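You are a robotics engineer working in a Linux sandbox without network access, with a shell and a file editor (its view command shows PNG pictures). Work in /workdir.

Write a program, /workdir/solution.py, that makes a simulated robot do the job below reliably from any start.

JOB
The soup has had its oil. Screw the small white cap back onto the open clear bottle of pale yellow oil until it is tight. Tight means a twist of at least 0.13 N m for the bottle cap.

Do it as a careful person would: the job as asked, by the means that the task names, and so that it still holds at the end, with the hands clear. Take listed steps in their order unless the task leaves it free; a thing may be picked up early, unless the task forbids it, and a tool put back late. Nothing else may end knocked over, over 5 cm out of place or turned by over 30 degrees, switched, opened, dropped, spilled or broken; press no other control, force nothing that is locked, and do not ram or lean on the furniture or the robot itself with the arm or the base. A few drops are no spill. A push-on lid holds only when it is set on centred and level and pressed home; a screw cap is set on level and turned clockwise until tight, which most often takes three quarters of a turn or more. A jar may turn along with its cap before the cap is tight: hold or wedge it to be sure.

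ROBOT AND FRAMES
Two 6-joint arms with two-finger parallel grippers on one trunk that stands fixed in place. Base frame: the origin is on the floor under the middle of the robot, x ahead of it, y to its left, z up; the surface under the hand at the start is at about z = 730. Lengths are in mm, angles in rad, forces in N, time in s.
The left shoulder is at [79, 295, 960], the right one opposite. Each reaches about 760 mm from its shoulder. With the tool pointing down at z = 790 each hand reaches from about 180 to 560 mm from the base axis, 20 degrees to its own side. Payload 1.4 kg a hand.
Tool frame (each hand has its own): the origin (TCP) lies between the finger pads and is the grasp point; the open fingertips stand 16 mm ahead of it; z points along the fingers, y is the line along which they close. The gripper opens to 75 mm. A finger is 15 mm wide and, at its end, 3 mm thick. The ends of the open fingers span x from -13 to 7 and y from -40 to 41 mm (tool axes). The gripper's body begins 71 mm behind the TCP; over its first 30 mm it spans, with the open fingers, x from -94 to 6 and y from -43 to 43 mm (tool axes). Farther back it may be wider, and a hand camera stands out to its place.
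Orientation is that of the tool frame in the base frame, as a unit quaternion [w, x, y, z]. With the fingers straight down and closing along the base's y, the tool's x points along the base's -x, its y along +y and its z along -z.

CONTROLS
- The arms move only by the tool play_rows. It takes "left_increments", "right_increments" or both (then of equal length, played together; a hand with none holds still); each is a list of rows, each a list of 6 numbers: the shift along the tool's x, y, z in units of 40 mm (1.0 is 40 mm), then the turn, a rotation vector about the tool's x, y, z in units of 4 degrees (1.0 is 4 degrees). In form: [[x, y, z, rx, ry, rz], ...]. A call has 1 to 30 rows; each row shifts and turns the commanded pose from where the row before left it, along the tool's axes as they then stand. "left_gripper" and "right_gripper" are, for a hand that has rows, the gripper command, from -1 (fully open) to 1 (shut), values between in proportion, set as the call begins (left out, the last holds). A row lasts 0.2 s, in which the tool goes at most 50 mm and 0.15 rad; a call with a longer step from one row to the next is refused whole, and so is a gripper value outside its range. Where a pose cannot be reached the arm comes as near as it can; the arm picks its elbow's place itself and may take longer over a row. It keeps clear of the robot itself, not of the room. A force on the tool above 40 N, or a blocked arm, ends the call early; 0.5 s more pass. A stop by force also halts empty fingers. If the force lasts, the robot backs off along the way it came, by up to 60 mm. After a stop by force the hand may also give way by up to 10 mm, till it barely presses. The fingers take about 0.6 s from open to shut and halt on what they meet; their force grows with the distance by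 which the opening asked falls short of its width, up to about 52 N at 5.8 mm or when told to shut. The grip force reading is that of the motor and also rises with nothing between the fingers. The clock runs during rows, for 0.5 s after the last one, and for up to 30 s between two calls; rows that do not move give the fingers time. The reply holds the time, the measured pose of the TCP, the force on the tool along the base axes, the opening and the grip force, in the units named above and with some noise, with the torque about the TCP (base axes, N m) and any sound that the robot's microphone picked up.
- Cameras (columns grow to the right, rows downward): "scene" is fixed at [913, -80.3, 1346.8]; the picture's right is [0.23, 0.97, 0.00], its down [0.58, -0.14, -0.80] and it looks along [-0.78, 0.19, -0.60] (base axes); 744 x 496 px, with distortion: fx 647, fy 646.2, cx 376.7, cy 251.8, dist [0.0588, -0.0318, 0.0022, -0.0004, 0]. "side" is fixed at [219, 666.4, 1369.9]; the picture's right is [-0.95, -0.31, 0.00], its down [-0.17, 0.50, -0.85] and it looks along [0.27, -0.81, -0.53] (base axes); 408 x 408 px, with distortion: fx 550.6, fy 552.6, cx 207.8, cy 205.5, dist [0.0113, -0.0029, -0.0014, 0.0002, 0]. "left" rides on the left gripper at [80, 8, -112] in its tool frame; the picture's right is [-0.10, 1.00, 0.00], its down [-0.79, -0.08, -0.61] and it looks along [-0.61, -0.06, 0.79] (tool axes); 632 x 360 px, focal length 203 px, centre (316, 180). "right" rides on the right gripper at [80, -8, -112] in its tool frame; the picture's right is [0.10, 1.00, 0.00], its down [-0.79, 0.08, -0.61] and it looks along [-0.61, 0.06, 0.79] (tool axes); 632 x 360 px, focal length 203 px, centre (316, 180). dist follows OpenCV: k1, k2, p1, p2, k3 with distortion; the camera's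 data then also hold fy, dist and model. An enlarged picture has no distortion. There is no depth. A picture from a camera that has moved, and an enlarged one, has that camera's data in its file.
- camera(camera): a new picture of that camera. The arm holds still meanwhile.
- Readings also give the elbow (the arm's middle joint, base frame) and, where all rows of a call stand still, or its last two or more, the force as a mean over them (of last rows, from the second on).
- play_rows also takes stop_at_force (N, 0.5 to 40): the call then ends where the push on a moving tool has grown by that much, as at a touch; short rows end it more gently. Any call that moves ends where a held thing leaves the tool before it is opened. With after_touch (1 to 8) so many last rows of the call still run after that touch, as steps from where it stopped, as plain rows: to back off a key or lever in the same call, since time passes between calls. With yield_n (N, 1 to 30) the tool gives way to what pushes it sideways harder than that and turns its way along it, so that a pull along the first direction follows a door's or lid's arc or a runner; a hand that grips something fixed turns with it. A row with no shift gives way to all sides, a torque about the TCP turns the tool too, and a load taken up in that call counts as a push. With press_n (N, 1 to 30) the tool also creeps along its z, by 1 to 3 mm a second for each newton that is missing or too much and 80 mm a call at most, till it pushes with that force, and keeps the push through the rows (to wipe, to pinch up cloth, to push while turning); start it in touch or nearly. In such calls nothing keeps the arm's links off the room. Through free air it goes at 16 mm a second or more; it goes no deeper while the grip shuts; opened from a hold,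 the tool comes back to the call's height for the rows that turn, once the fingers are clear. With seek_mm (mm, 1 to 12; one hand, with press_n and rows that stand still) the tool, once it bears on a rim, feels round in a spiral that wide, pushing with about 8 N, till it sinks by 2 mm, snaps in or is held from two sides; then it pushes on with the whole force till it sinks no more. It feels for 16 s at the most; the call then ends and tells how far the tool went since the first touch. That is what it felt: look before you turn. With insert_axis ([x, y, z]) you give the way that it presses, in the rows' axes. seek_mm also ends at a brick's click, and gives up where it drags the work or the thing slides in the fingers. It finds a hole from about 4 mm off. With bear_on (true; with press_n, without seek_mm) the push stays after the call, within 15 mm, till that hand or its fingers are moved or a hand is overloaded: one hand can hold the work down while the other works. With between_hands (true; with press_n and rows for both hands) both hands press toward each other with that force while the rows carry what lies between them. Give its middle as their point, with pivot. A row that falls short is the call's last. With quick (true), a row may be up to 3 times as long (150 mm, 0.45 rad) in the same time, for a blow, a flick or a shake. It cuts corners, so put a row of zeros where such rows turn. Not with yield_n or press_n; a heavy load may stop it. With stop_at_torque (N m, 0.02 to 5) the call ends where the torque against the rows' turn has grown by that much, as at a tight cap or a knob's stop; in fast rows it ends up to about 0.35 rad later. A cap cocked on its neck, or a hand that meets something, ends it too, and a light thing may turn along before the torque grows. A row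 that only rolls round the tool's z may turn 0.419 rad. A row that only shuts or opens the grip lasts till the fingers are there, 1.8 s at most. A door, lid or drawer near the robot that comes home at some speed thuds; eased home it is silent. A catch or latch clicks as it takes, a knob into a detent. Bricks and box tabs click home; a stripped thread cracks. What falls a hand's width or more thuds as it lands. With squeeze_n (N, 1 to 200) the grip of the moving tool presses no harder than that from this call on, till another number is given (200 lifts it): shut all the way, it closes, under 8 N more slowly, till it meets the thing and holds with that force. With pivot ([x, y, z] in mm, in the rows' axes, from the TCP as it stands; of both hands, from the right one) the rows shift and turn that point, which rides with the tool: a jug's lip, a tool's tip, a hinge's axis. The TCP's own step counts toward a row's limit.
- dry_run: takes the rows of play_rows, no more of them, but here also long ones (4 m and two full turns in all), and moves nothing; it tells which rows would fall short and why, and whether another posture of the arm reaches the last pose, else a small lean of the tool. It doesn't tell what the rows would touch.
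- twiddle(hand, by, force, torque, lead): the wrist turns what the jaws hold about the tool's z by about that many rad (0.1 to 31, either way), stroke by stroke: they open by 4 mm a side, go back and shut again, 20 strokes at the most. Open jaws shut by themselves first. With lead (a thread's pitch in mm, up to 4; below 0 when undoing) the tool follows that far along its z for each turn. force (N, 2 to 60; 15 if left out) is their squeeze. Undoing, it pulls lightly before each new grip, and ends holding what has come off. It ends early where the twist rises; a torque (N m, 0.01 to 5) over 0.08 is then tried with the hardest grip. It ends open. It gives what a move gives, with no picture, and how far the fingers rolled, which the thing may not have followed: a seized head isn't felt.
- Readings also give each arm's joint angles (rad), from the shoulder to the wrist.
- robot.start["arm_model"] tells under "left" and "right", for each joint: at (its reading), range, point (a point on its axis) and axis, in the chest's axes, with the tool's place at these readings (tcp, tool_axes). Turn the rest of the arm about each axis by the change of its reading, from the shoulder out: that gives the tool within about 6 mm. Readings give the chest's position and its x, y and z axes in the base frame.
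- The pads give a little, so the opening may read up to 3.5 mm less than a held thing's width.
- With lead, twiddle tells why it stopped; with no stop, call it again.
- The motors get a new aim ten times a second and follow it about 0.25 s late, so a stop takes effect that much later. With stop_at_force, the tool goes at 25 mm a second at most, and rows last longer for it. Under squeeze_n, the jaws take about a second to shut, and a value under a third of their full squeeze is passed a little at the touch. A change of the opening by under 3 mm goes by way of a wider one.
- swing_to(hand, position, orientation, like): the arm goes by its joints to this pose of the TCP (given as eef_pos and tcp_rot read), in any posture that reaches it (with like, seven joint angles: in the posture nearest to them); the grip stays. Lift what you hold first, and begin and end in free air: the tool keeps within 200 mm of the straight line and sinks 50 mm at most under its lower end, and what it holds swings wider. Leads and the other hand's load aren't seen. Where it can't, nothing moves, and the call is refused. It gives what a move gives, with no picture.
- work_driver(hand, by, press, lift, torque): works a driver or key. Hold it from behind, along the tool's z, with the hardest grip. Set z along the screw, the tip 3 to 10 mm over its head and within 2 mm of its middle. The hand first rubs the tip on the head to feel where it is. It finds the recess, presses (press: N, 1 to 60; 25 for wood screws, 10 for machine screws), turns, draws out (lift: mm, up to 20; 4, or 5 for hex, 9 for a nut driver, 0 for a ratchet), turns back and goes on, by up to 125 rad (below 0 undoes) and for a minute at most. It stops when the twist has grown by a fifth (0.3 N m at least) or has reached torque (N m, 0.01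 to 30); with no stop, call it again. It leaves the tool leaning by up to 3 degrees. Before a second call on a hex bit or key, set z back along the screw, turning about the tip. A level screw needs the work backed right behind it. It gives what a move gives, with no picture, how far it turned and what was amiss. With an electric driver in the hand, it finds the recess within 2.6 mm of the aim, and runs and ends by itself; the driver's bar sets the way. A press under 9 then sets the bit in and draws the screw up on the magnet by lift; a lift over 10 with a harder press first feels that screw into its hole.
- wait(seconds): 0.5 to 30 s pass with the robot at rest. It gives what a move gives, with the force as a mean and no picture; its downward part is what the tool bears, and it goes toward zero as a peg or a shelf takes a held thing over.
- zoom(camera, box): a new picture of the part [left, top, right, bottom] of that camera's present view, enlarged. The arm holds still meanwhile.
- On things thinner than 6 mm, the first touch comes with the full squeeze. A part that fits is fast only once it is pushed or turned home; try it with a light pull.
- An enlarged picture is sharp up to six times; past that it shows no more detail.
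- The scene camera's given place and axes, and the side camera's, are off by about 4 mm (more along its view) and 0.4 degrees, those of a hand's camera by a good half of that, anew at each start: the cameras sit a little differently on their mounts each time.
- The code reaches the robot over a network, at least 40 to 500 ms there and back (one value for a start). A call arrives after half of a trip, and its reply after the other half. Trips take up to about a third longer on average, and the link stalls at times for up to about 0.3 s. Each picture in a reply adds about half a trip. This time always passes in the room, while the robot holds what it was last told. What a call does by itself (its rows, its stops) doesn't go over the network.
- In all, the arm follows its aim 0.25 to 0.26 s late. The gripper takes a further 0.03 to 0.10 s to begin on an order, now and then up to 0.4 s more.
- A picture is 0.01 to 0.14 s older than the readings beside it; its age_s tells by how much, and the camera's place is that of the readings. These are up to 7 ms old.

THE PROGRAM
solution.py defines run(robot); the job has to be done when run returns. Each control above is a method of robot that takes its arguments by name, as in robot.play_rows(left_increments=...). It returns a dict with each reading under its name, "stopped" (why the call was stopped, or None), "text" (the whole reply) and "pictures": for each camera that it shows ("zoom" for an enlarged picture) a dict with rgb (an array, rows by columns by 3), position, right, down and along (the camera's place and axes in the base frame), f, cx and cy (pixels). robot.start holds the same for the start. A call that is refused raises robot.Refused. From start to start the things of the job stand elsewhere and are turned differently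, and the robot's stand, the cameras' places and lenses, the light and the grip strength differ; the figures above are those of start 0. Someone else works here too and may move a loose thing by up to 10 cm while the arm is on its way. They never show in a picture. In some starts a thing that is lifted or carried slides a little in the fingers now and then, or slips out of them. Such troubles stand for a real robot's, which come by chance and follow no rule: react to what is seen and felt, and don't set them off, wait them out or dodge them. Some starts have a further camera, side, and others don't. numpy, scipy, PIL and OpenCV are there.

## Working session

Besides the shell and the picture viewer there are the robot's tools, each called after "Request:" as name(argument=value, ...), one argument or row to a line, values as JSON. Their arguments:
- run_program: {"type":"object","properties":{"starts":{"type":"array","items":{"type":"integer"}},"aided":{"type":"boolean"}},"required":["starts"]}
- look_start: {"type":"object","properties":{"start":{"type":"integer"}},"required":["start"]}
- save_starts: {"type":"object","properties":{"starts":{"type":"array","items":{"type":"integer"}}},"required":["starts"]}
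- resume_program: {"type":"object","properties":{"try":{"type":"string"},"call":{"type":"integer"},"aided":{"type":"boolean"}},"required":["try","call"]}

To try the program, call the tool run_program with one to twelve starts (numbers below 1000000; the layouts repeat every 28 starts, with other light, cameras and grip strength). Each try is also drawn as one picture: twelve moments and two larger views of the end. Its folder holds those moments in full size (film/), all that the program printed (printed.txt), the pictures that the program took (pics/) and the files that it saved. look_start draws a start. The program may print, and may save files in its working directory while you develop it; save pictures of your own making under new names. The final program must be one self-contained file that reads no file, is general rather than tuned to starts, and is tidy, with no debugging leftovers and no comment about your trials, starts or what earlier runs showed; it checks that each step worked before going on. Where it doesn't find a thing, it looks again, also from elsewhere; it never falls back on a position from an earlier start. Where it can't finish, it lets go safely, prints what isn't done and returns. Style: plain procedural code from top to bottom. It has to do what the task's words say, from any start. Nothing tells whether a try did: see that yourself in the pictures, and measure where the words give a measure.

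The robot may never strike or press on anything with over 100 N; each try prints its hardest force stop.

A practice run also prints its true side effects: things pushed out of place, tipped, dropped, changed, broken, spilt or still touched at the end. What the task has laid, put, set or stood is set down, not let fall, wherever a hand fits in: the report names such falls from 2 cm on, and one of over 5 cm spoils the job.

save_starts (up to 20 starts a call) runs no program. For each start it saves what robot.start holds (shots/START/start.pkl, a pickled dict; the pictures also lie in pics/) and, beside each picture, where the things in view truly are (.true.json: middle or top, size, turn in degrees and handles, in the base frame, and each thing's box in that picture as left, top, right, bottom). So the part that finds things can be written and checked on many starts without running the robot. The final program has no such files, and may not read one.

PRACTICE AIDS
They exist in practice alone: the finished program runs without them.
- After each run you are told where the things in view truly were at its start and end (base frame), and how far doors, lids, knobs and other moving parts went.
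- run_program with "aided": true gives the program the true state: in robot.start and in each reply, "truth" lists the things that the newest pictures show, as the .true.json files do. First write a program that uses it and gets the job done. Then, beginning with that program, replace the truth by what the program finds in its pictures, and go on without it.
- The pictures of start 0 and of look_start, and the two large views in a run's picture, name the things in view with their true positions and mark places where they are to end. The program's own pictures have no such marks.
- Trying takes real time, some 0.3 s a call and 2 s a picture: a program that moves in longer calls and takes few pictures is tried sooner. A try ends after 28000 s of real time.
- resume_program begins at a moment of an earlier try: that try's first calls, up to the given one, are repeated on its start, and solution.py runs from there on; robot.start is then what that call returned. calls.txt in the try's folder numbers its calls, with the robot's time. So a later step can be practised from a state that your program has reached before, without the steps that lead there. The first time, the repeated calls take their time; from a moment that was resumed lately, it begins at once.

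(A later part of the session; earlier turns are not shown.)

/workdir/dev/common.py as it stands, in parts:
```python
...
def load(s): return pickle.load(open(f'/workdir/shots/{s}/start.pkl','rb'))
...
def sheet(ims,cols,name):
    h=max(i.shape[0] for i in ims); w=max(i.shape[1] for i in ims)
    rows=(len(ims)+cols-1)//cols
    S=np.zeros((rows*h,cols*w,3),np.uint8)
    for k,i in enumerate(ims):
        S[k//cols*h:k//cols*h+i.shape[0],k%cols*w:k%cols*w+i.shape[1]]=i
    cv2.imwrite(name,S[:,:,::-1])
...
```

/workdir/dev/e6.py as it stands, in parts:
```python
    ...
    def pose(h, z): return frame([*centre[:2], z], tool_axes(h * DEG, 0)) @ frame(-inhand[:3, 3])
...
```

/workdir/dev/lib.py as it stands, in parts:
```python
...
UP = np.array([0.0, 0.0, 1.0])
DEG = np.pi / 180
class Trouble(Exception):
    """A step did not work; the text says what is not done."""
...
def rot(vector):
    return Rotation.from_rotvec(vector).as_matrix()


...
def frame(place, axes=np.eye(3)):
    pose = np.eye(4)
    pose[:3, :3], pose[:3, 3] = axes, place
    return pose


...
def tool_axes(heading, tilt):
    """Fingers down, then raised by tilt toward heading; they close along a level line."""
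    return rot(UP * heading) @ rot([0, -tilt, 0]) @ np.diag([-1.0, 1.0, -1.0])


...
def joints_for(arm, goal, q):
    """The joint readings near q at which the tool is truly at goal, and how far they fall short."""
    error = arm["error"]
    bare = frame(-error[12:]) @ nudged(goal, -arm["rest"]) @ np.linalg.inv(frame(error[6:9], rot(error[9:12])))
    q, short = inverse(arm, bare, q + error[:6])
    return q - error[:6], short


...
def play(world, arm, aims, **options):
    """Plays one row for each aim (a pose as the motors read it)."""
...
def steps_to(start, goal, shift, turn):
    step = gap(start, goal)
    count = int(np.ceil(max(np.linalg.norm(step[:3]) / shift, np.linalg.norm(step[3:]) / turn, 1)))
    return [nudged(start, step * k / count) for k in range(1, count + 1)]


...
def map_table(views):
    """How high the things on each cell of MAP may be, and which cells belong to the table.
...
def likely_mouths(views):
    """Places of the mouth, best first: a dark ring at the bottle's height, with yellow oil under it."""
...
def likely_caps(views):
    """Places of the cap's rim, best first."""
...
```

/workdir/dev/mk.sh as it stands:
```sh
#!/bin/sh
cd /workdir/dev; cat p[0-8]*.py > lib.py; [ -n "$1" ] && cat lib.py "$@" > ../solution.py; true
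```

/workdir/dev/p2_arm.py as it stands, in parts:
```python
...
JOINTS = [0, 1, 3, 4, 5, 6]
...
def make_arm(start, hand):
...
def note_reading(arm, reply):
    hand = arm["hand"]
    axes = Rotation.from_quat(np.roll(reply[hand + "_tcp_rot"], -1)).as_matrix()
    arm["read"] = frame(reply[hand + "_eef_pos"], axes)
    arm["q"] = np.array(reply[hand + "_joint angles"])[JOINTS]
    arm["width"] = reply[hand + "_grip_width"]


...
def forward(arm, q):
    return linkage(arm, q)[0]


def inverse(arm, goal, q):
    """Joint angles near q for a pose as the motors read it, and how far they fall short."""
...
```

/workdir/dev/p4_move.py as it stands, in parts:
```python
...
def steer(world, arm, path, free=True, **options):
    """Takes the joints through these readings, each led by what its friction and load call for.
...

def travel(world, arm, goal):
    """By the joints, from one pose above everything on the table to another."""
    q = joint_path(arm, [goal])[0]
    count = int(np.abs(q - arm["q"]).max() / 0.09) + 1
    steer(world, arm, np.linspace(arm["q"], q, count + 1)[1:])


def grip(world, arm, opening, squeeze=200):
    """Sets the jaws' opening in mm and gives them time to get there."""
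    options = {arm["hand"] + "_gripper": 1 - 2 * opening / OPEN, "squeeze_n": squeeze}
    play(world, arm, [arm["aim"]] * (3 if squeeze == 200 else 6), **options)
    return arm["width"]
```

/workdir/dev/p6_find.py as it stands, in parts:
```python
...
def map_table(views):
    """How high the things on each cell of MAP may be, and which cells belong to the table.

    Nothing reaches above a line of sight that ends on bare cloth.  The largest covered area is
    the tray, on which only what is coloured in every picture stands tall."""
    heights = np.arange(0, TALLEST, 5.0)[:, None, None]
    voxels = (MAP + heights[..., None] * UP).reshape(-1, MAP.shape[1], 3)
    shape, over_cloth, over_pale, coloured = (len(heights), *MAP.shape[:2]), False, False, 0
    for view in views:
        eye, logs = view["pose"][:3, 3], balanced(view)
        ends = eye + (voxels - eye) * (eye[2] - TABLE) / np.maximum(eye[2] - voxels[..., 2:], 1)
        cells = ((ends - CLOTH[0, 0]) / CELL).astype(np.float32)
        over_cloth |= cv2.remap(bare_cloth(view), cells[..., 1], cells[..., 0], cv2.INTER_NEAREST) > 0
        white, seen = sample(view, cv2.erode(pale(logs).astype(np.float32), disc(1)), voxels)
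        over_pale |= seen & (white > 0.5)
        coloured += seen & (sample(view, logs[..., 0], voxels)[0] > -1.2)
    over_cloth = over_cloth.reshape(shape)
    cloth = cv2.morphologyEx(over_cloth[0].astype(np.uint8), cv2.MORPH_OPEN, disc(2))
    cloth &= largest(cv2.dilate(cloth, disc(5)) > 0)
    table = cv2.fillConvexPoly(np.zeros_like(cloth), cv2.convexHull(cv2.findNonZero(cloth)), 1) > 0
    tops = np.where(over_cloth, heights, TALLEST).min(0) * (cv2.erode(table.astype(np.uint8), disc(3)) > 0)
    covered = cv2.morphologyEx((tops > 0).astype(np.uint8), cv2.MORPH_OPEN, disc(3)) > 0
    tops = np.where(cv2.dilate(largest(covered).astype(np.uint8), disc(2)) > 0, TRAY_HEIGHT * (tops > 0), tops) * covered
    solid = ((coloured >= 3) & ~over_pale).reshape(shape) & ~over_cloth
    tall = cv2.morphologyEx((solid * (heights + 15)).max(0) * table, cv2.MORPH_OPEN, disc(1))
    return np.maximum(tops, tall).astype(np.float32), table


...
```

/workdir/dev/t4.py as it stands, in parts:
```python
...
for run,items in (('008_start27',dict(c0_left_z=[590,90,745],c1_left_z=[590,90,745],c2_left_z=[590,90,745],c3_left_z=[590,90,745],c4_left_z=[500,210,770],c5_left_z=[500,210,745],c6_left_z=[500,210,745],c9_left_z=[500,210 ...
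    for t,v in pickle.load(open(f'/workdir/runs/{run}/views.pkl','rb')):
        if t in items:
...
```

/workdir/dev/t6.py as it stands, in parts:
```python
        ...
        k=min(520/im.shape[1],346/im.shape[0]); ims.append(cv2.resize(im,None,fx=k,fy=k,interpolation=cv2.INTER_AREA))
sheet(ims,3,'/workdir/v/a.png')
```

Request:
run_program(
  starts=[5,17,27],
)

```text
start 5: the program ran to its end; ended at 26 s after 9 calls; force stops 0; side effects: none; picture: runs/018_start5/film.png
truly, at the start (base frame, mm): almond oil bottle middle [400.0, 44.0, 802.0], turned -14.0 degrees; marrow piece middle [411.0, -191.0, 825.0], turned 90.0 degrees; green pepper piece middle [439.0, -152.0, 824.0], turned 90.0 degrees; cabbage piece middle [455.0, -124.0, 825.0], turned 90.0 degrees; tomato piece middle [434.0, -195.0, 821.0], turned 90.0 degrees; marrow piece middle [450.0, -173.0, 823.0], turned 90.0 degrees; cabbage piece middle [468.0, -150.0, 825.0], turned 90.0 degrees; onion piece middle [471.0, -105.0, 823.0], turned 90.0 degrees; onion piece middle [478.0, -130.0, 823.0], turned 90.0 degrees; marrow piece middle [448.0, -231.0, 824.0], turned 90.0 degrees; marrow piece middle [486.0, -160.0, 825.0], turned 90.0 degrees; bottle cap middle [402.0, -306.0, 867.0], turned 87.0 degrees; tomato piece middle [478.0, -193.0, 820.0], turned 90.0 degrees; tomato piece middle [501.0, -140.0, 822.0], turned 90.0 degrees; pumpkin piece middle [506.0, -112.0, 822.0], turned 90.0 degrees; onion piece middle [476.0, -228.0, 823.0], turned 90.0 degrees
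truly, at the end (base frame, mm): almond oil bottle middle [400.0, 44.0, 802.0], turned -14.0 degrees; bottle cap middle [402.0, -306.0, 867.0], turned 87.0 degrees; olive oil bottle middle [402.0, -306.0, 804.0], turned 87.0 degrees; marrow piece middle [448.0, -231.0, 824.0], turned 90.0 degrees; marrow piece middle [466.0, -251.0, 825.0], turned 90.0 degrees; marrow piece middle [411.0, -191.0, 825.0], turned 90.0 degrees; tomato piece middle [434.0, -195.0, 821.0], turned 90.0 degrees; onion piece middle [476.0, -228.0, 823.0], turned 90.0 degrees; bottle cap middle [540.0, 90.0, 738.0], turned 90.0 degrees; marrow piece middle [500.0, -246.0, 822.0], turned 90.0 degrees; marrow piece middle [450.0, -173.0, 823.0], turned 90.0 degrees; cabbage piece middle [505.0, -228.0, 826.0], turned 90.0 degrees; tomato piece middle [478.0, -193.0, 820.0], turned 90.0 degrees; green pepper piece middle [439.0, -152.0, 824.0], turned 90.0 degrees; salt shaker middle [360.0, 370.0, 774.0], turned 100.0 degrees; marrow piece middle [538.0, -239.0, 823.0], turned 90.0 degrees

  File "solution.py", line 505, in travel
    q = joint_path(arm, [goal])[0]
        ~~~~~~~~~~^^^^^^^^^^^^^
  File "solution.py", line 467, in joint_path
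    raise Trouble(f"the {arm['hand']} hand cannot reach {pose[:3, 3].round()}")
<run_path>.Trouble: the left hand cannot reach [400.  60. 990.]

start 17: the program ran to its end; ended at 8 s after 1 calls; force stops 0; side effects: none; picture: runs/018_start17/film.png
truly, at the start (base frame, mm): almond oil bottle middle [466.0, 131.0, 802.0], turned -33.0 degrees; green pepper piece middle [439.0, -102.0, 824.0], turned 90.0 degrees; onion piece middle [471.0, -55.0, 823.0], turned 90.0 degrees; salt shaker middle [360.0, 420.0, 774.0], turned 100.0 degrees; marrow piece middle [450.0, -123.0, 823.0], turned 90.0 degrees; tomato piece middle [434.0, -144.0, 821.0], turned 90.0 degrees; marrow piece middle [508.0, -42.0, 825.0], turned 90.0 degrees; pumpkin piece middle [506.0, -62.0, 822.0], turned 90.0 degrees; tomato piece middle [501.0, -90.0, 822.0], turned 90.0 degrees; marrow piece middle [448.0, -181.0, 824.0], turned 90.0 degrees; tomato piece middle [478.0, -142.0, 820.0], turned 90.0 degrees; bottle cap middle [403.0, -255.0, 867.0], turned 87.0 degrees; onion piece middle [476.0, -178.0, 823.0], turned 90.0 degrees; pepper shaker middle [350.0, 500.0, 774.0], turned 70.0 degrees; glass serving bowl middle [493.0, -122.0, 786.0], turned 90.0 degrees; tomato piece middle [517.0, -147.0, 824.0], turned 90.0 degrees
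truly, at the end (base frame, mm): almond oil bottle middle [466.0, 131.0, 802.0], turned -33.0 degrees; salt shaker middle [360.0, 420.0, 774.0], turned 100.0 degrees; green pepper piece middle [439.0, -102.0, 824.0], turned 90.0 degrees; onion piece middle [471.0, -55.0, 823.0], turned 90.0 degrees; marrow piece middle [450.0, -123.0, 823.0], turned 90.0 degrees; tomato piece middle [434.0, -144.0, 821.0], turned 90.0 degrees; marrow piece middle [508.0, -42.0, 825.0], turned 90.0 degrees; pumpkin piece middle [506.0, -62.0, 822.0], turned 90.0 degrees; tomato piece middle [501.0, -90.0, 822.0], turned 90.0 degrees; marrow piece middle [448.0, -181.0, 824.0], turned 90.0 degrees; pepper shaker middle [350.0, 500.0, 774.0], turned 70.0 degrees; tomato piece middle [478.0, -142.0, 820.0], turned 90.0 degrees; bottle cap middle [403.0, -255.0, 867.0], turned 87.0 degrees; onion piece middle [476.0, -178.0, 823.0], turned 90.0 degrees; glass serving bowl middle [493.0, -122.0, 786.0], turned 90.0 degrees; tomato piece middle [517.0, -147.0, 824.0], turned 90.0 degrees
ile "solution.py", line 505, in travel
    q = joint_path(arm, [goal])[0]
        ~~~~~~~~~~^^^^^^^^^^^^^
  File "solution.py", line 467, in joint_path
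    raise Trouble(f"the {arm['hand']} hand cannot reach {pose[:3, 3].round()}")
<run_path>.Trouble: the right hand cannot reach [ 400. -130.  990.]

start 27: the program ran to its end; ended at 28 s after 9 calls; force stops 0; side effects: none; picture: runs/018_start27/film.png
truly, at the start (base frame, mm): almond oil bottle middle [404.0, 75.0, 802.0], turned -129.0 degrees; green pepper piece middle [489.0, -152.0, 824.0], turned 90.0 degrees; cabbage piece middle [505.0, -124.0, 825.0], turned 90.0 degrees; salt shaker middle [410.0, 370.0, 774.0], turned 100.0 degrees; tomato piece middle [484.0, -195.0, 821.0], turned 90.0 degrees; onion piece middle [521.0, -105.0, 823.0], turned 90.0 degrees; marrow piece middle [500.0, -173.0, 823.0], turned 90.0 degrees; cabbage piece middle [518.0, -150.0, 825.0], turned 90.0 degrees; onion piece middle [528.0, -130.0, 823.0], turned 90.0 degrees; bottle cap middle [452.0, -306.0, 867.0], turned 87.0 degrees; marrow piece middle [498.0, -231.0, 824.0], turned 90.0 degrees; marrow piece middle [536.0, -160.0, 825.0], turned 90.0 degrees; marrow piece middle [558.0, -92.0, 825.0], turned 90.0 degrees; tomato piece middle [528.0, -193.0, 820.0], turned 90.0 degrees; pumpkin piece middle [556.0, -112.0, 822.0], turned 90.0 degrees; tomato piece middle [551.0, -140.0, 822.0], turned 90.0 degrees
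truly, at the end (base frame, mm): almond oil bottle middle [404.0, 75.0, 802.0], turned -129.0 degrees; bottle cap middle [452.0, -306.0, 867.0], turned 87.0 degrees; olive oil bottle middle [452.0, -306.0, 804.0], turned 87.0 degrees; marrow piece middle [498.0, -231.0, 824.0], turned 90.0 degrees; marrow piece middle [516.0, -251.0, 825.0], turned 90.0 degrees; salt shaker middle [410.0, 370.0, 774.0], turned 100.0 degrees; bottle cap middle [590.0, 90.0, 738.0], turned 90.0 degrees; tomato piece middle [484.0, -195.0, 821.0], turned 90.0 degrees; onion piece middle [526.0, -228.0, 823.0], turned 90.0 degrees; marrow piece middle [500.0, -173.0, 823.0], turned 90.0 degrees; marrow piece middle [550.0, -246.0, 822.0], turned 90.0 degrees; green pepper piece middle [489.0, -152.0, 824.0], turned 90.0 degrees; cabbage piece middle [555.0, -228.0, 826.0], turned 90.0 degrees; tomato piece middle [528.0, -193.0, 820.0], turned 90.0 degrees; cabbage piece middle [518.0, -150.0, 825.0], turned 90.0 degrees; soup bowl middle [565.0, 425.0, 758.0], turned 160.0 degrees

  File "solution.py", line 505, in travel
    q = joint_path(arm, [goal])[0]
        ~~~~~~~~~~^^^^^^^^^^^^^
  File "solution.py", line 467, in joint_path
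    raise Trouble(f"the {arm['hand']} hand cannot reach {pose[:3, 3].round()}")
<run_path>.Trouble: the left hand cannot reach [400.  60. 990.]
```

```bash
cd /workdir/dev; cat > t10.py <<'E'
from lib import *
import pickle
w=pickle.load(open('/workdir/cache/0.pkl','rb')); L=w['left']; L['error']*=0; L['rest']*=0
print('radial reach from shoulder axis, tilt along the arm')
for z in (749,857,880,930,950,990):
    out=[]
    for t in (0,10,20,30,40,50):
        ok=[r for r in range(200,760,10) if joints_for(L,frame([60+r,300,z],tool_axes(0,t*DEG)),L['q'])[1]<1]
        out.append(f't{t}:{min(ok)}-{max(ok)}')
    print(z,*out)
print('vertical, by heading relative to azimuth')
for z in (749,880,930,950):
    out=[]
    for h in (-115,-90,-45,0,45,90,115):
        ok=[r for r in range(200,760,10) if joints_for(L,frame([60+r,300,z],tool_axes(h*DEG,0)),L['q'])[1]<1]
        out.append(f'h{h}:{max(ok) if ok else 0}')
    print(z,*out)
E
python3 t10.py
```

```text
radial reach from shoulder axis, tilt along the arm
749 t0:200-490 t10:200-530 t20:200-570 t30:200-610 t40:230-650 t50:260-690
857 t0:200-470 t10:200-510 t20:200-560 t30:200-600 t40:200-640 t50:200-680
880 t0:200-460 t10:200-500 t20:200-550 t30:200-590 t40:200-640 t50:200-680
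930 t0:200-430 t10:200-480 t20:200-530 t30:200-570 t40:200-620 t50:200-660
950 t0:200-410 t10:200-470 t20:200-520 t30:200-570 t40:200-610 t50:200-660
990 t0:200-370 t10:200-440 t20:200-500 t30:200-540 t40:200-590 t50:200-640
vertical, by heading relative to azimuth
749 h-115:550 h-90:530 h-45:500 h0:490 h45:500 h90:530 h115:550
880 h-115:520 h-90:500 h-45:470 h0:460 h45:470 h90:500 h115:520
930 h-115:490 h-90:470 h-45:440 h0:430 h45:440 h90:470 h115:490
950 h-115:470 h-90:450 h-45:420 h0:410 h45:420 h90:450 h115:470
```

```bash
cd /workdir/dev; python3 - <<'E'
s=open('p4_move.py').read()
old=s[s.index('def travel('):s.index('def grip(')]
new='''def reachable(arm, pose, spare=0.04):
    """Whether the arm reaches the pose with that much of each joint's range to spare."""
    q, short = joints_for(arm, pose, arm["at"])
    return short < 1 and np.all(np.abs(q - arm["range"].mean(1)) < np.ptp(arm["range"], axis=1) / 2 - spare)


def leaned(arm, pose):
    """The pose, with the fingers leaned away from the shoulder as far as it takes to reach it."""
    axis = np.cross(pose[:3, 3] - arm["points"][0], UP)
    for lean in np.arange(0, 60, 3) * DEG:
        trial = frame(pose[:3, 3], rot(axis * lean / np.linalg.norm(axis)) @ pose[:3, :3])
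        if reachable(arm, trial):
            return trial
    raise Trouble(f"the {arm['hand']} hand cannot reach {pose[:3, 3].round()}")


def travel(world, arm, goal):
    """By the joints, from one pose above everything on the table to another."""
    q = joints_for(arm, leaned(arm, goal), arm["at"])[0]
    count = int(np.abs(q - arm["q"]).max() / 0.09) + 1
    steer(world, arm, np.linspace(arm["q"], q, count + 1)[1:])


'''
open('p4_move.py','w').write(s.replace(old,new))
E
./mk.sh dbg.py e9.py
```

```text
(no output)
```

Request:
run_program(
  starts=[5,17,27],
)

```text
start 5: the program ran to its end; ended at 155 s after 107 calls; force stops 0; side effects: none; picture: runs/019_start5/film.png
truly, at the start (base frame, mm): almond oil bottle middle [400.0, 44.0, 802.0], turned -14.0 degrees; marrow piece middle [411.0, -191.0, 825.0], turned 90.0 degrees; green pepper piece middle [439.0, -152.0, 824.0], turned 90.0 degrees; cabbage piece middle [455.0, -124.0, 825.0], turned 90.0 degrees; tomato piece middle [434.0, -195.0, 821.0], turned 90.0 degrees; marrow piece middle [450.0, -173.0, 823.0], turned 90.0 degrees; cabbage piece middle [468.0, -150.0, 825.0], turned 90.0 degrees; onion piece middle [471.0, -105.0, 823.0], turned 90.0 degrees; onion piece middle [478.0, -130.0, 823.0], turned 90.0 degrees; marrow piece middle [448.0, -231.0, 824.0], turned 90.0 degrees; marrow piece middle [486.0, -160.0, 825.0], turned 90.0 degrees; bottle cap middle [402.0, -306.0, 867.0], turned 87.0 degrees; tomato piece middle [478.0, -193.0, 820.0], turned 90.0 degrees; tomato piece middle [501.0, -140.0, 822.0], turned 90.0 degrees; pumpkin piece middle [506.0, -112.0, 822.0], turned 90.0 degrees; onion piece middle [476.0, -228.0, 823.0], turned 90.0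 degrees
truly, at the end (base frame, mm): almond oil bottle middle [400.0, 44.0, 802.0], turned -14.0 degrees; bottle cap middle [402.0, -306.0, 867.0], turned 87.0 degrees; pumpkin piece middle [506.0, -112.0, 822.0], turned 90.0 degrees; onion piece middle [471.0, -105.0, 823.0], turned 90.0 degrees; marrow piece middle [543.0, -140.0, 823.0], turned 90.0 degrees; onion piece middle [478.0, -130.0, 823.0], turned 90.0 degrees; tomato piece middle [501.0, -140.0, 822.0], turned 90.0 degrees; cabbage piece middle [455.0, -124.0, 825.0], turned 90.0 degrees; cabbage piece middle [518.0, -156.0, 826.0], turned 90.0 degrees; bottle cap middle [540.0, 90.0, 738.0], turned 90.0 degrees; cabbage piece middle [468.0, -150.0, 825.0], turned 90.0 degrees; marrow piece middle [486.0, -160.0, 825.0], turned 90.0 degrees; tomato piece middle [536.0, -172.0, 821.0], turned 90.0 degrees; marrow piece middle [566.0, -182.0, 824.0], turned 90.0 degrees; green pepper piece middle [439.0, -152.0, 824.0], turned 90.0 degrees; olive oil bottle middle [402.0, -306.0, 804.0], turned 87.0 degrees

start 17: the program ran to its end; ended at 133 s after 106 calls; force stops 0; side effects: none; picture: runs/019_start17/film.png
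truly, at the start (base frame, mm): almond oil bottle middle [466.0, 131.0, 802.0], turned -33.0 degrees; green pepper piece middle [439.0, -102.0, 824.0], turned 90.0 degrees; onion piece middle [471.0, -55.0, 823.0], turned 90.0 degrees; salt shaker middle [360.0, 420.0, 774.0], turned 100.0 degrees; marrow piece middle [450.0, -123.0, 823.0], turned 90.0 degrees; tomato piece middle [434.0, -144.0, 821.0], turned 90.0 degrees; marrow piece middle [508.0, -42.0, 825.0], turned 90.0 degrees; pumpkin piece middle [506.0, -62.0, 822.0], turned 90.0 degrees; tomato piece middle [501.0, -90.0, 822.0], turned 90.0 degrees; marrow piece middle [448.0, -181.0, 824.0], turned 90.0 degrees; tomato piece middle [478.0, -142.0, 820.0], turned 90.0 degrees; bottle cap middle [403.0, -255.0, 867.0], turned 87.0 degrees; onion piece middle [476.0, -178.0, 823.0], turned 90.0 degrees; pepper shaker middle [350.0, 500.0, 774.0], turned 70.0 degrees; glass serving bowl middle [493.0, -122.0, 786.0], turned 90.0 degrees; tomato piece middle [517.0, -147.0, 824.0], turned 90.0 degrees
truly, at the end (base frame, mm): almond oil bottle middle [466.0, 131.0, 802.0], turned -33.0 degrees; marrow piece middle [508.0, -42.0, 825.0], turned 90.0 degrees; marrow piece middle [549.0, -71.0, 824.0], turned 90.0 degrees; pumpkin piece middle [506.0, -62.0, 822.0], turned 90.0 degrees; marrow piece middle [543.0, -90.0, 823.0], turned 90.0 degrees; onion piece middle [471.0, -55.0, 823.0], turned 90.0 degrees; tomato piece middle [501.0, -90.0, 822.0], turned 90.0 degrees; tomato piece middle [536.0, -122.0, 821.0], turned 90.0 degrees; cabbage piece middle [468.0, -100.0, 825.0], turned 90.0 degrees; bottle cap middle [403.0, -255.0, 867.0], turned 87.0 degrees; green pepper piece middle [439.0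, -102.0, 824.0], turned 90.0 degrees; marrow piece middle [450.0, -123.0, 823.0], turned 90.0 degrees; tomato piece middle [478.0, -142.0, 820.0], turned 90.0 degrees; bread slice middle [627.0, -73.0, 759.0]; glass serving bowl middle [493.0, -122.0, 786.0], turned 90.0 degrees; bread slice middle [639.0, -107.0, 769.0]

start 27: the program ran to its end; ended at 132 s after 106 calls; force stops 0; side effects: none; picture: runs/019_start27/film.png
truly, at the start (base frame, mm): almond oil bottle middle [404.0, 75.0, 802.0], turned -129.0 degrees; green pepper piece middle [489.0, -152.0, 824.0], turned 90.0 degrees; cabbage piece middle [505.0, -124.0, 825.0], turned 90.0 degrees; salt shaker middle [410.0, 370.0, 774.0], turned 100.0 degrees; tomato piece middle [484.0, -195.0, 821.0], turned 90.0 degrees; onion piece middle [521.0, -105.0, 823.0], turned 90.0 degrees; marrow piece middle [500.0, -173.0, 823.0], turned 90.0 degrees; cabbage piece middle [518.0, -150.0, 825.0], turned 90.0 degrees; onion piece middle [528.0, -130.0, 823.0], turned 90.0 degrees; bottle cap middle [452.0, -306.0, 867.0], turned 87.0 degrees; marrow piece middle [498.0, -231.0, 824.0], turned 90.0 degrees; marrow piece middle [536.0, -160.0, 825.0], turned 90.0 degrees; marrow piece middle [558.0, -92.0, 825.0], turned 90.0 degrees; tomato piece middle [528.0, -193.0, 820.0], turned 90.0 degrees; pumpkin piece middle [556.0, -112.0, 822.0], turned 90.0 degrees; tomato piece middle [551.0, -140.0, 822.0], turned 90.0 degrees
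truly, at the end (base frame, mm): almond oil bottle middle [404.0, 75.0, 802.0], turned -129.0 degrees; marrow piece middle [558.0, -92.0, 825.0], turned 90.0 degrees; pumpkin piece middle [556.0, -112.0, 822.0], turned 90.0 degrees; onion piece middle [521.0, -105.0, 823.0], turned 90.0 degrees; marrow piece middle [598.0, -121.0, 824.0], turned 90.0 degrees; cabbage piece middle [505.0, -124.0, 825.0], turned 90.0 degrees; onion piece middle [528.0, -130.0, 823.0], turned 90.0 degrees; bottle cap middle [452.0, -306.0, 867.0], turned 87.0 degrees; tomato piece middle [551.0, -140.0, 822.0], turned 90.0 degrees; marrow piece middle [593.0, -140.0, 823.0], turned 90.0 degrees; cabbage piece middle [518.0, -150.0, 825.0], turned 90.0 degrees; marrow piece middle [536.0, -160.0, 825.0], turned 90.0 degrees; marrow piece middle [617.0, -157.0, 824.0], turned 90.0 degrees; green pepper piece middle [489.0, -152.0, 824.0], turned 90.0 degrees; bottle cap middle [590.0, 90.0, 738.0], turned 90.0 degrees; tomato piece middle [586.0, -172.0, 821.0], turned 90.0 degrees
```

```bash
cd /workdir/dev; cat ../runs/019_start5/log.txt; cut -c1-60 ../runs/019_start17/log.txt;  cut -c1-60 ../runs/019_start27/log.txt; cat > t9.py <<'E'
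import sys, time, glob
from common import pickle, sheet, truth
from lib import *
ims=[]
for d in sys.argv[1:]:
    V=[v for t,v in pickle.load(open(glob.glob(f'/workdir/runs/*{d}')[-1]+'/views.pkl','rb')) if t in ('left','right','scene','side','sleft','sright')]; t=time.time()
    H,T=map_table(V); 
    im=cv2.applyColorMap(np.clip(H*1.5,0,255).astype(np.uint8),cv2.COLORMAP_TURBO)[...,::-1].copy(); im[~T]=60
    im=cv2.resize(im,None,fx=2.4,fy=2.4,interpolation=cv2.INTER_NEAREST); cv2.putText(im,d,(4,20),0,.7,(255,255,0),2); ims.append(im)
    print(len(V),time.time()-t, likely_mouths(V[-3:])[0], likely_caps(V[-3:])[0])
if len(ims)<=3: ims+=[cv2.resize(v['rgb'],(504,int(504*v['rgb'].shape[0]/v['rgb'].shape[1])))[:336] for v in V[-6:]]
sheet(ims,3,'/workdir/v/a.png')
E
python3 t9.py 019_start5 019_start17 019_start27
```

```text
[-1.5  1.4  1.6  0.1  0.1  0.1] settled 1.9 6 [[-3, -14, -11, 1, -4, -7], [2, 13, 2, 1, 11, 6]]
[-0.5 -2.2 -0.7 -0.1  0.  -0.3] settled 1.0 1 [[-3, -10, -11, 0, -5, -7], [7, 13, 1, 0, 11, 5]]
[-2.  -0.7  1.4  0.   0.3 -0.2] settled 1.0 3 [[-3, -10, -17, 11, -5, -7], [7, 13, 1, 11, 11, 5]]
[-0.4  1.  -2.6  0.   0.4  0. ] settled 0.9 4 [[-3, -10, -7, 5, -5, -7], [7, 13, 1, 5, 11, 3]]
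[ 1.  -0.7 -0.9 -0.2 -0.4  0.2] settled 1.0 2 [[-3, -15, -7, -10, -5, -7], [7, 13, 13, -10, 11, 5]]
[-2.4  2.3  0.7  0.2  0.6  0. ] settled 1.2 6 [[-6, -15, -4, 0, -5, -7], [7, 10, 13, 0, 11, 5]]
[ 3.2 -0.4  1.7 -0.4 -0.5  0.2] settled 1.0 1 [[-6, -16, -4, -4, -6, -7], [3, 10, 5, -4, 11, 5]]
[-2.  -0.1  1.2  0.1  0.1 -0.3] settled 1.6 6 [[-3, -23, 3, -3, -6, -10], [3, 10, 5, -3, 11, 5]]
[-0.1 -0.9 -1.9  0.1  0.3 -0.1] settled 1.0 2 [[-3, -13, -6, 4, -6, -10], [4, 10, -6, 4, 11, 3]]
[ 0.5  0.6  0.5 -0.2 -0.   0. ] settled 0.9 0 [[-5, -13, -7, 2, -6, -12], [4, 10, -7, 2, 11, 3]]
[0.5 0.7 1.5 0.1 0.1 0.3] settled 4.8 6 [[-2, -11, -17, 13, -6, -7], [3, 14, -17, 13, 11, 5]]
[-2.9  1.6 -6.9  0.3  0.8  0. ] settled 0.8 3 [[-2, -14, 9, 5, -7, -5], [3, 14, 9, 5, 11, 5]]
[ 0.6 -1.6  2.3 -0.3 -0.5 -0.2] settled 0.6 3 [[-2, -19, 12, -5, -7, -5], [3, 14, 12, -5, 8, 3]]
[ 2.4  1.4  0.2 -0.1 -0.3  0.3] settled 0.7 2 [[-5, -19, 9, -10, -7, -7], [3, 17, 9, -10, 8, 3]]
[-1.   1.6 -2.5  0.4  0.8  0. ] settled 0.4 5 [[-5, -11, -1, 9, -7, -7], [0, 17, -1, 9, 7, 3]]
[ 0.6 -1.2  1.3 -0.3 -0.6 -0.2] settled 0.9 5 [[-3, -18, 9, -7, -7, -8], [0, 17, 9, -7, 7, 3]]
[ 0.1 -1.4  6.5 -0.2 -0.2  0.1] settled 3.0 6 [[0, -18, -14, 12, -5, -4], [0, 17, -14, 12, 7, 3]]
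[-1.9 -2.1 -5.7 -0.2  0.1 -0.3] settled 0.7 1 [[0, -20, 10, -10, -5, -4], [4, 17, 10, -10, 5, 4]]
[ 1.1 -0.9  8.7 -0.3 -0.5  0.2] settled 3.7 6 [[0, -20, -13, 8, -5, -4], [5, 13, -13, 8, 9, 6]]
[-2.4 -1.4 -8.2  0.2  0.3 -0.2] settled 2.8 6 [[0, -18, 14, -13, -5, -4], [8, 13, 14, -13, 7, 7]]
[ 1.2 -0.2  3.7 -0.3 -0.4 -0. ] settled 0.8 2 [[-1, -4, -25,
[ 0.5  0.9  1.4  0.  -0.1  0.4] settled 1.0 1 [[-1, -5, -25,
[-1.   1.7 -3.1  0.1  0.4  0.1] settled 0.6 6 [[-3, -5, -11,
[ 0.9  0.2 -0.7  0.  -0.1  0.2] settled 0.7 1 [[-3, -5, -9, 
[-0.7  0.3  0.5  0.1  0.   0.4] settled 0.9 0 [[-3, -8, -3, 
[ 1.8  0.   2.6 -0.3 -0.3  0.2] settled 0.6 1 [[-6, -8, -14,
[-1.7  0.3 -1.7  0.2  0.2 -0.2] settled 0.5 6 [[-6, -13, 2, 
[-0.3 -2.3  2.7 -0.1 -0.4 -0.1] settled 1.1 6 [[0, -17, -3, 
[-0.4  0.8 -2.8  0.4  0.3  0.2] settled 0.2 4 [[0, -11, 0, 0
[ 2.6  0.1  4.6 -0.1 -0.5 -0.4] settled 1.6 6 [[-3, -11, -22
[ 2.2 -0.2  2.8 -0.1 -0.1  0.5] settled 7.7 6 [[-2, -11, -30
[-3.9  2.  -7.4  0.3  1.  -0.4] settled 0.9 2 [[-4, -17, -1,
[ 2.8 -0.3 -1.4 -0.1 -0.2 -0.2] settled 2.0 6 [[-4, -8, -9, 
[-0.5  0.6 -0.4  0.3  0.1  0.3] settled 0.9 0 [[-2, -8, -15,
[ 1.1  0.3  3.2  0.  -0.2  0.1] settled 0.5 4 [[-3, -9, -24,
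[-1.9  0.8 -4.3  0.2  0.3  0.1] settled 0.5 4 [[-3, -11, -4,
[ 1.3 -0.9  2.4 -0.2 -0.4 -0.2] settled 0.7 6 [[-2, -11, -7,
[-1.3 -1.1 -1.4  0.3 -0.2 -0.2] settled 4.7 6 [[-2, -12, 4, 
[ 1.3 -0.1  9.2 -0.6 -0.6  0.2] settled 1.0 5 [[-2, -12, -9,
[-0.8  0.8 -3.   0.4  0.2 -0.2] settled 0.6 1 [[-2, -10, -5,
[-0.3  0.3 -1.  -0.3  0.3  0.3] settled 1.0 4 [[-6, -12, -11
[-1.7  0.5 -1.7  0.1  0.2 -0.6] settled 0.8 1 [[-6, -16, -11
[ 0.2 -0.1 -0.6  0.1  0.3 -0.3] settled 0.7 0 [[-6, -16, -22
[-0.8  0.2  1.8 -0.  -0.1 -0. ] settled 0.7 3 [[-6, -16, -16
[ 0.2 -1.4  0.3 -0.1 -0.2 -0.2] settled 0.8 5 [[-6, -17, -16
[-0.  -1.4 -0.5 -0.1 -0.2 -0.3] settled 0.9 6 [[-2, -17, -10
[ 1.5  1.5 -0.9  0.   0.1  0.2] settled 0.7 1 [[-2, -12, -10
[-0.7  0.4 -1.5  0.2  0.  -0. ] settled 2.8 6 [[-1, -12, 0, 
[ 0.3 -0.1 -0.2  0.1  0.1  0.4] settled 0.4 0 [[-1, -11, -1,
[ 1.3 -0.   2.9 -0.1 -0.3  0.2] settled 1.6 6 [[-2, -11, -13
[ 1.6 -1.4  2.4 -0.1 -0.3 -0.2] settled 0.9 3 [[-2, -11, -20
[-0.6  1.7 -3.4  0.2  0.2  0.2] settled 0.8 1 [[-4, -14, -1,
[ 1.5  0.4 -0.3  0.1 -0.3  0.1] settled 6.6 6 [[-4, -12, -2,
[-1.5 -0.5  1.8 -0.1  0.2 -0.4] settled 1.0 1 [[-4, -12, -6,
[-1.6  1.1  1.3 -0.   0.2 -0.2] settled 0.9 4 [[-4, -20, 0, 
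[ 3.  -1.8  2.9 -0.5 -0.9  0.2] settled 0.7 6 [[-2, -22, -1,
[-2.3  1.3 -0.3  0.3  0.5 -0.2] settled 0.6 4 [[-1, -22, 1, 
[ 1.9 -1.7 -2.   0.1 -0.1 -0.3] settled 0.3 6 [[-1, -11, -7,
[-0.2  1.3  1.3  0.1  0.4  0.4] settled 2.9 6 [[-1, -11, -25
[-0.3  0.3 -5.2 -0.1 -0.1 -0.3] settled 1.0 4 [[-1, -18, 7, 
8 3.8669543266296387 [404.  47. 875.] [542.   92.  744.8]
8 3.7621843814849854 [471. 132. 875.] [546.  142.  744.8]
8 3.867331027984619 [400.  75. 875.] [585.   91.  744.8]
```

View /workdir/v/a.png

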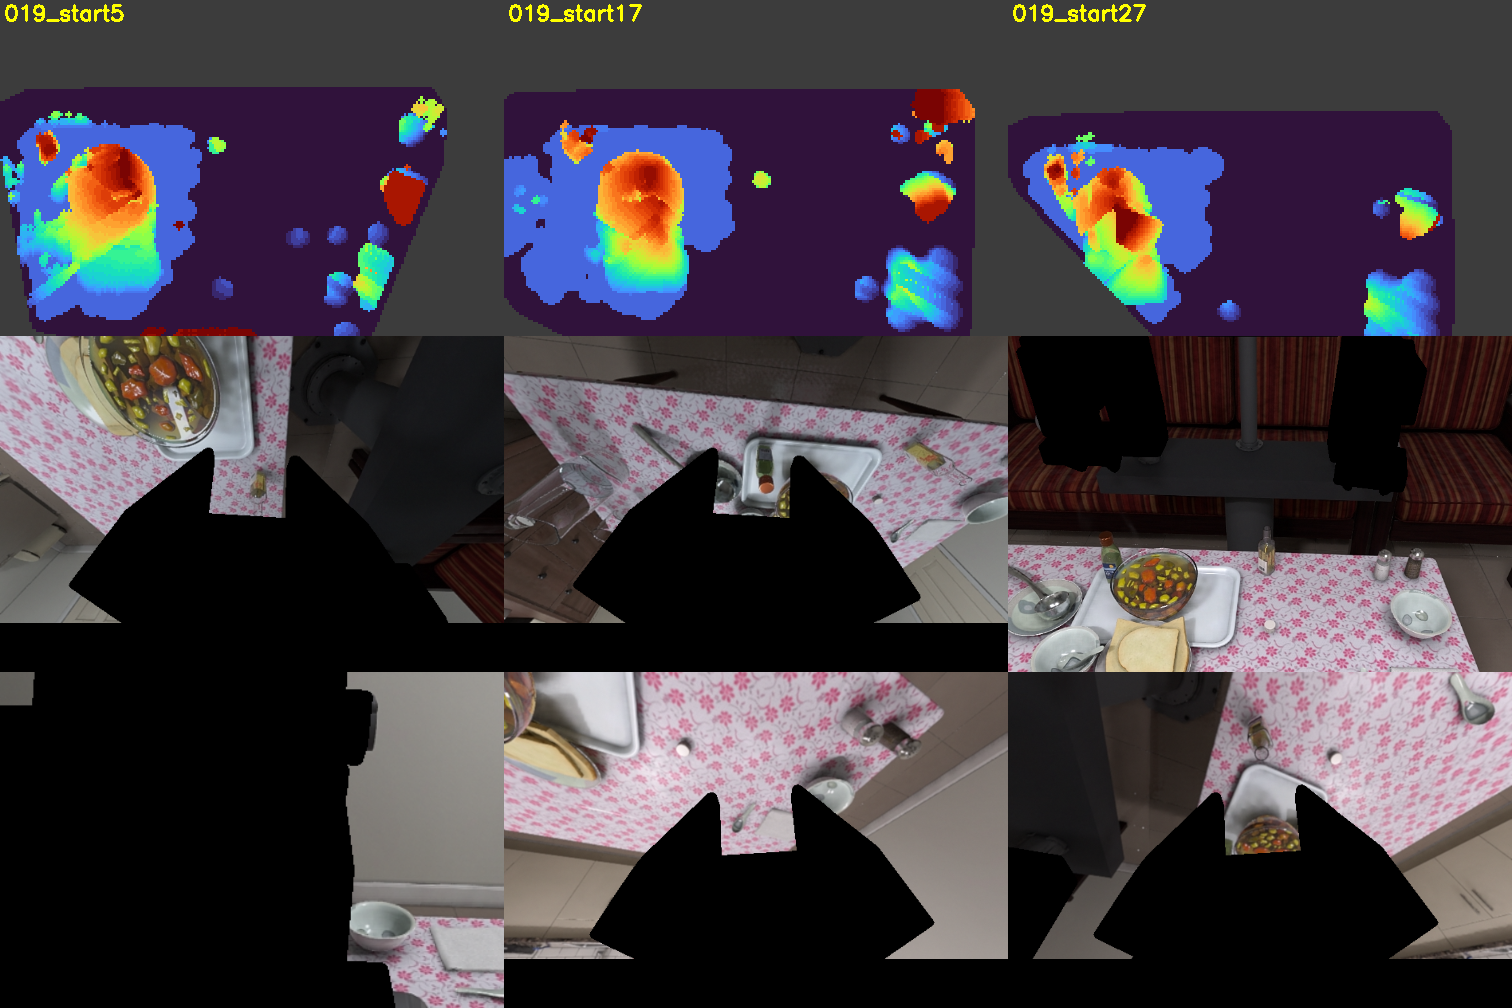

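```bash
cd /workdir/dev; python3 - <<'E'
s=open('p2_arm.py').read()
s=s.replace('''    arm["q"] = np.array(reply[hand + "_joint angles"])[JOINTS]
''','''    arm["q"] = inverse(arm, arm["read"], np.array(reply[hand + "_joint angles"])[JOINTS])[0]
''')
open('p2_arm.py','w').write(s)
s=open('p6_find.py').read()
s=s.replace("False, False, 0","False, 0, 0").replace("over_pale |= seen","over_pale += seen").replace("& ~over_pale).reshape","& (over_pale < 2)).reshape")
open('p6_find.py','w').write(s)
E
cat > e10.py <<'E'


def job(robot):
    w = dict(robot=robot, left=make_arm(robot.start, 'left'), right=make_arm(robot.start, 'right')); L, R = w['left'], w['right']; robot.quiet = True
    travel(w, R, frame([330, -340, 1000], tool_axes(0 * DEG, 0)))
    D = []
    for base in (frame([420, 60, 930], tool_axes(30 * DEG, 0)), frame([560, 20, 940], tool_axes(-30 * DEG, 40 * DEG))):
        travel(w, L, base); q0 = L['q']
        for j in (1, 2, 3):
            play(w, L, steps_to(L['aim'], forward(L, q0), 20, .1))
            for c in list(range(0, 41, 4)) + list(range(36, -41, -4)) + [0, 40, 0, -40, 0]:
                q = q0 + np.eye(6)[j] * c * 1e-3
                play(w, L, steps_to(L['aim'], forward(L, q), 8, .1)); a = L['q'] - q0
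                if c % 8 == 0: note_reading(L, robot.wait(seconds=1.0))
                D.append([j, c, *(a * 1e3), *((L['q'] - q0) * 1e3)])
    np.save('D.npy', np.array(D))
E
./mk.sh dbg.py e10.py; python3 t9.py 019_start5 019_start17 019_start27 >/dev/null; python3 -c "
import cv2; i=cv2.imread('/workdir/v/a.png'); cv2.imwrite('/workdir/v/b.png',i[:336])"
```

```text
(no output)
```

Request:
run_program(
  starts=[5],
)

```text
start 5: the program ran to its end; ended at 509 s after 351 calls; force stops 0; side effects: none; picture: runs/020_start5/film.png
truly, at the start (base frame, mm): almond oil bottle middle [400.0, 44.0, 802.0], turned -14.0 degrees; marrow piece middle [411.0, -191.0, 825.0], turned 90.0 degrees; green pepper piece middle [439.0, -152.0, 824.0], turned 90.0 degrees; cabbage piece middle [455.0, -124.0, 825.0], turned 90.0 degrees; tomato piece middle [434.0, -195.0, 821.0], turned 90.0 degrees; marrow piece middle [450.0, -173.0, 823.0], turned 90.0 degrees; cabbage piece middle [468.0, -150.0, 825.0], turned 90.0 degrees; onion piece middle [471.0, -105.0, 823.0], turned 90.0 degrees; onion piece middle [478.0, -130.0, 823.0], turned 90.0 degrees; marrow piece middle [448.0, -231.0, 824.0], turned 90.0 degrees; marrow piece middle [486.0, -160.0, 825.0], turned 90.0 degrees; bottle cap middle [402.0, -306.0, 867.0], turned 87.0 degrees; tomato piece middle [478.0, -193.0, 820.0], turned 90.0 degrees; tomato piece middle [501.0, -140.0, 822.0], turned 90.0 degrees; pumpkin piece middle [506.0, -112.0, 822.0], turned 90.0 degrees; onion piece middle [476.0, -228.0, 823.0], turned 90.0 degrees
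truly, at the end (base frame, mm): almond oil bottle middle [400.0, 44.0, 802.0], turned -14.0 degrees; bottle cap middle [402.0, -306.0, 867.0], turned 87.0 degrees; pumpkin piece middle [506.0, -112.0, 822.0], turned 90.0 degrees; onion piece middle [471.0, -105.0, 823.0], turned 90.0 degrees; marrow piece middle [543.0, -140.0, 823.0], turned 90.0 degrees; tomato piece middle [501.0, -140.0, 822.0], turned 90.0 degrees; onion piece middle [478.0, -130.0, 823.0], turned 90.0 degrees; cabbage piece middle [455.0, -124.0, 825.0], turned 90.0 degrees; bottle cap middle [540.0, 90.0, 738.0], turned 90.0 degrees; cabbage piece middle [518.0, -156.0, 826.0], turned 90.0 degrees; cabbage piece middle [468.0, -150.0, 825.0], turned 90.0 degrees; marrow piece middle [486.0, -160.0, 825.0], turned 90.0 degrees; tomato piece middle [536.0, -172.0, 821.0], turned 90.0 degrees; olive oil bottle middle [402.0, -306.0, 804.0], turned 87.0 degrees; marrow piece middle [566.0, -182.0, 824.0], turned 90.0 degrees; green pepper piece middle [439.0, -152.0, 824.0], turned 90.0 degrees
```

```bash
cd /workdir/dev; cat ../runs/020_start5/log.txt; python3 - <<'E'
import numpy as np, cv2
D=np.load('../runs/020_start5/D.npy'); n=len(D)//6
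im=np.full((600,1500,3),255,np.uint8)
for k in range(6):
    d=D[k*n:(k+1)*n]; j=int(d[0,0]); ox,oy=(k%3)*500+10,(k//3)*300+150
    def pl(y,c): cv2.polylines(im,[np.c_[ox+np.arange(n)*13,oy-y*3].astype(np.int32)],False,c,1,cv2.LINE_AA)
    pl(d[:,1]*0,(200,200,200)); pl(d[:,1],(0,0,0)); pl(d[:,2+j],(0,0,255)); pl(d[:,8+j],(255,0,0))
    for o in (1,2,3):
        if o!=j: pl(d[:,8+o],(0,160,0))
    cv2.putText(im,f'joint {j}',(ox,oy-130),0,.6,(0,0,0),1)
b=cv2.imread('/workdir/v/b.png')[:,:1500]
cv2.imwrite('/workdir/v/a.png',np.vstack([im,b]))
E
```

```text
(no output)
```

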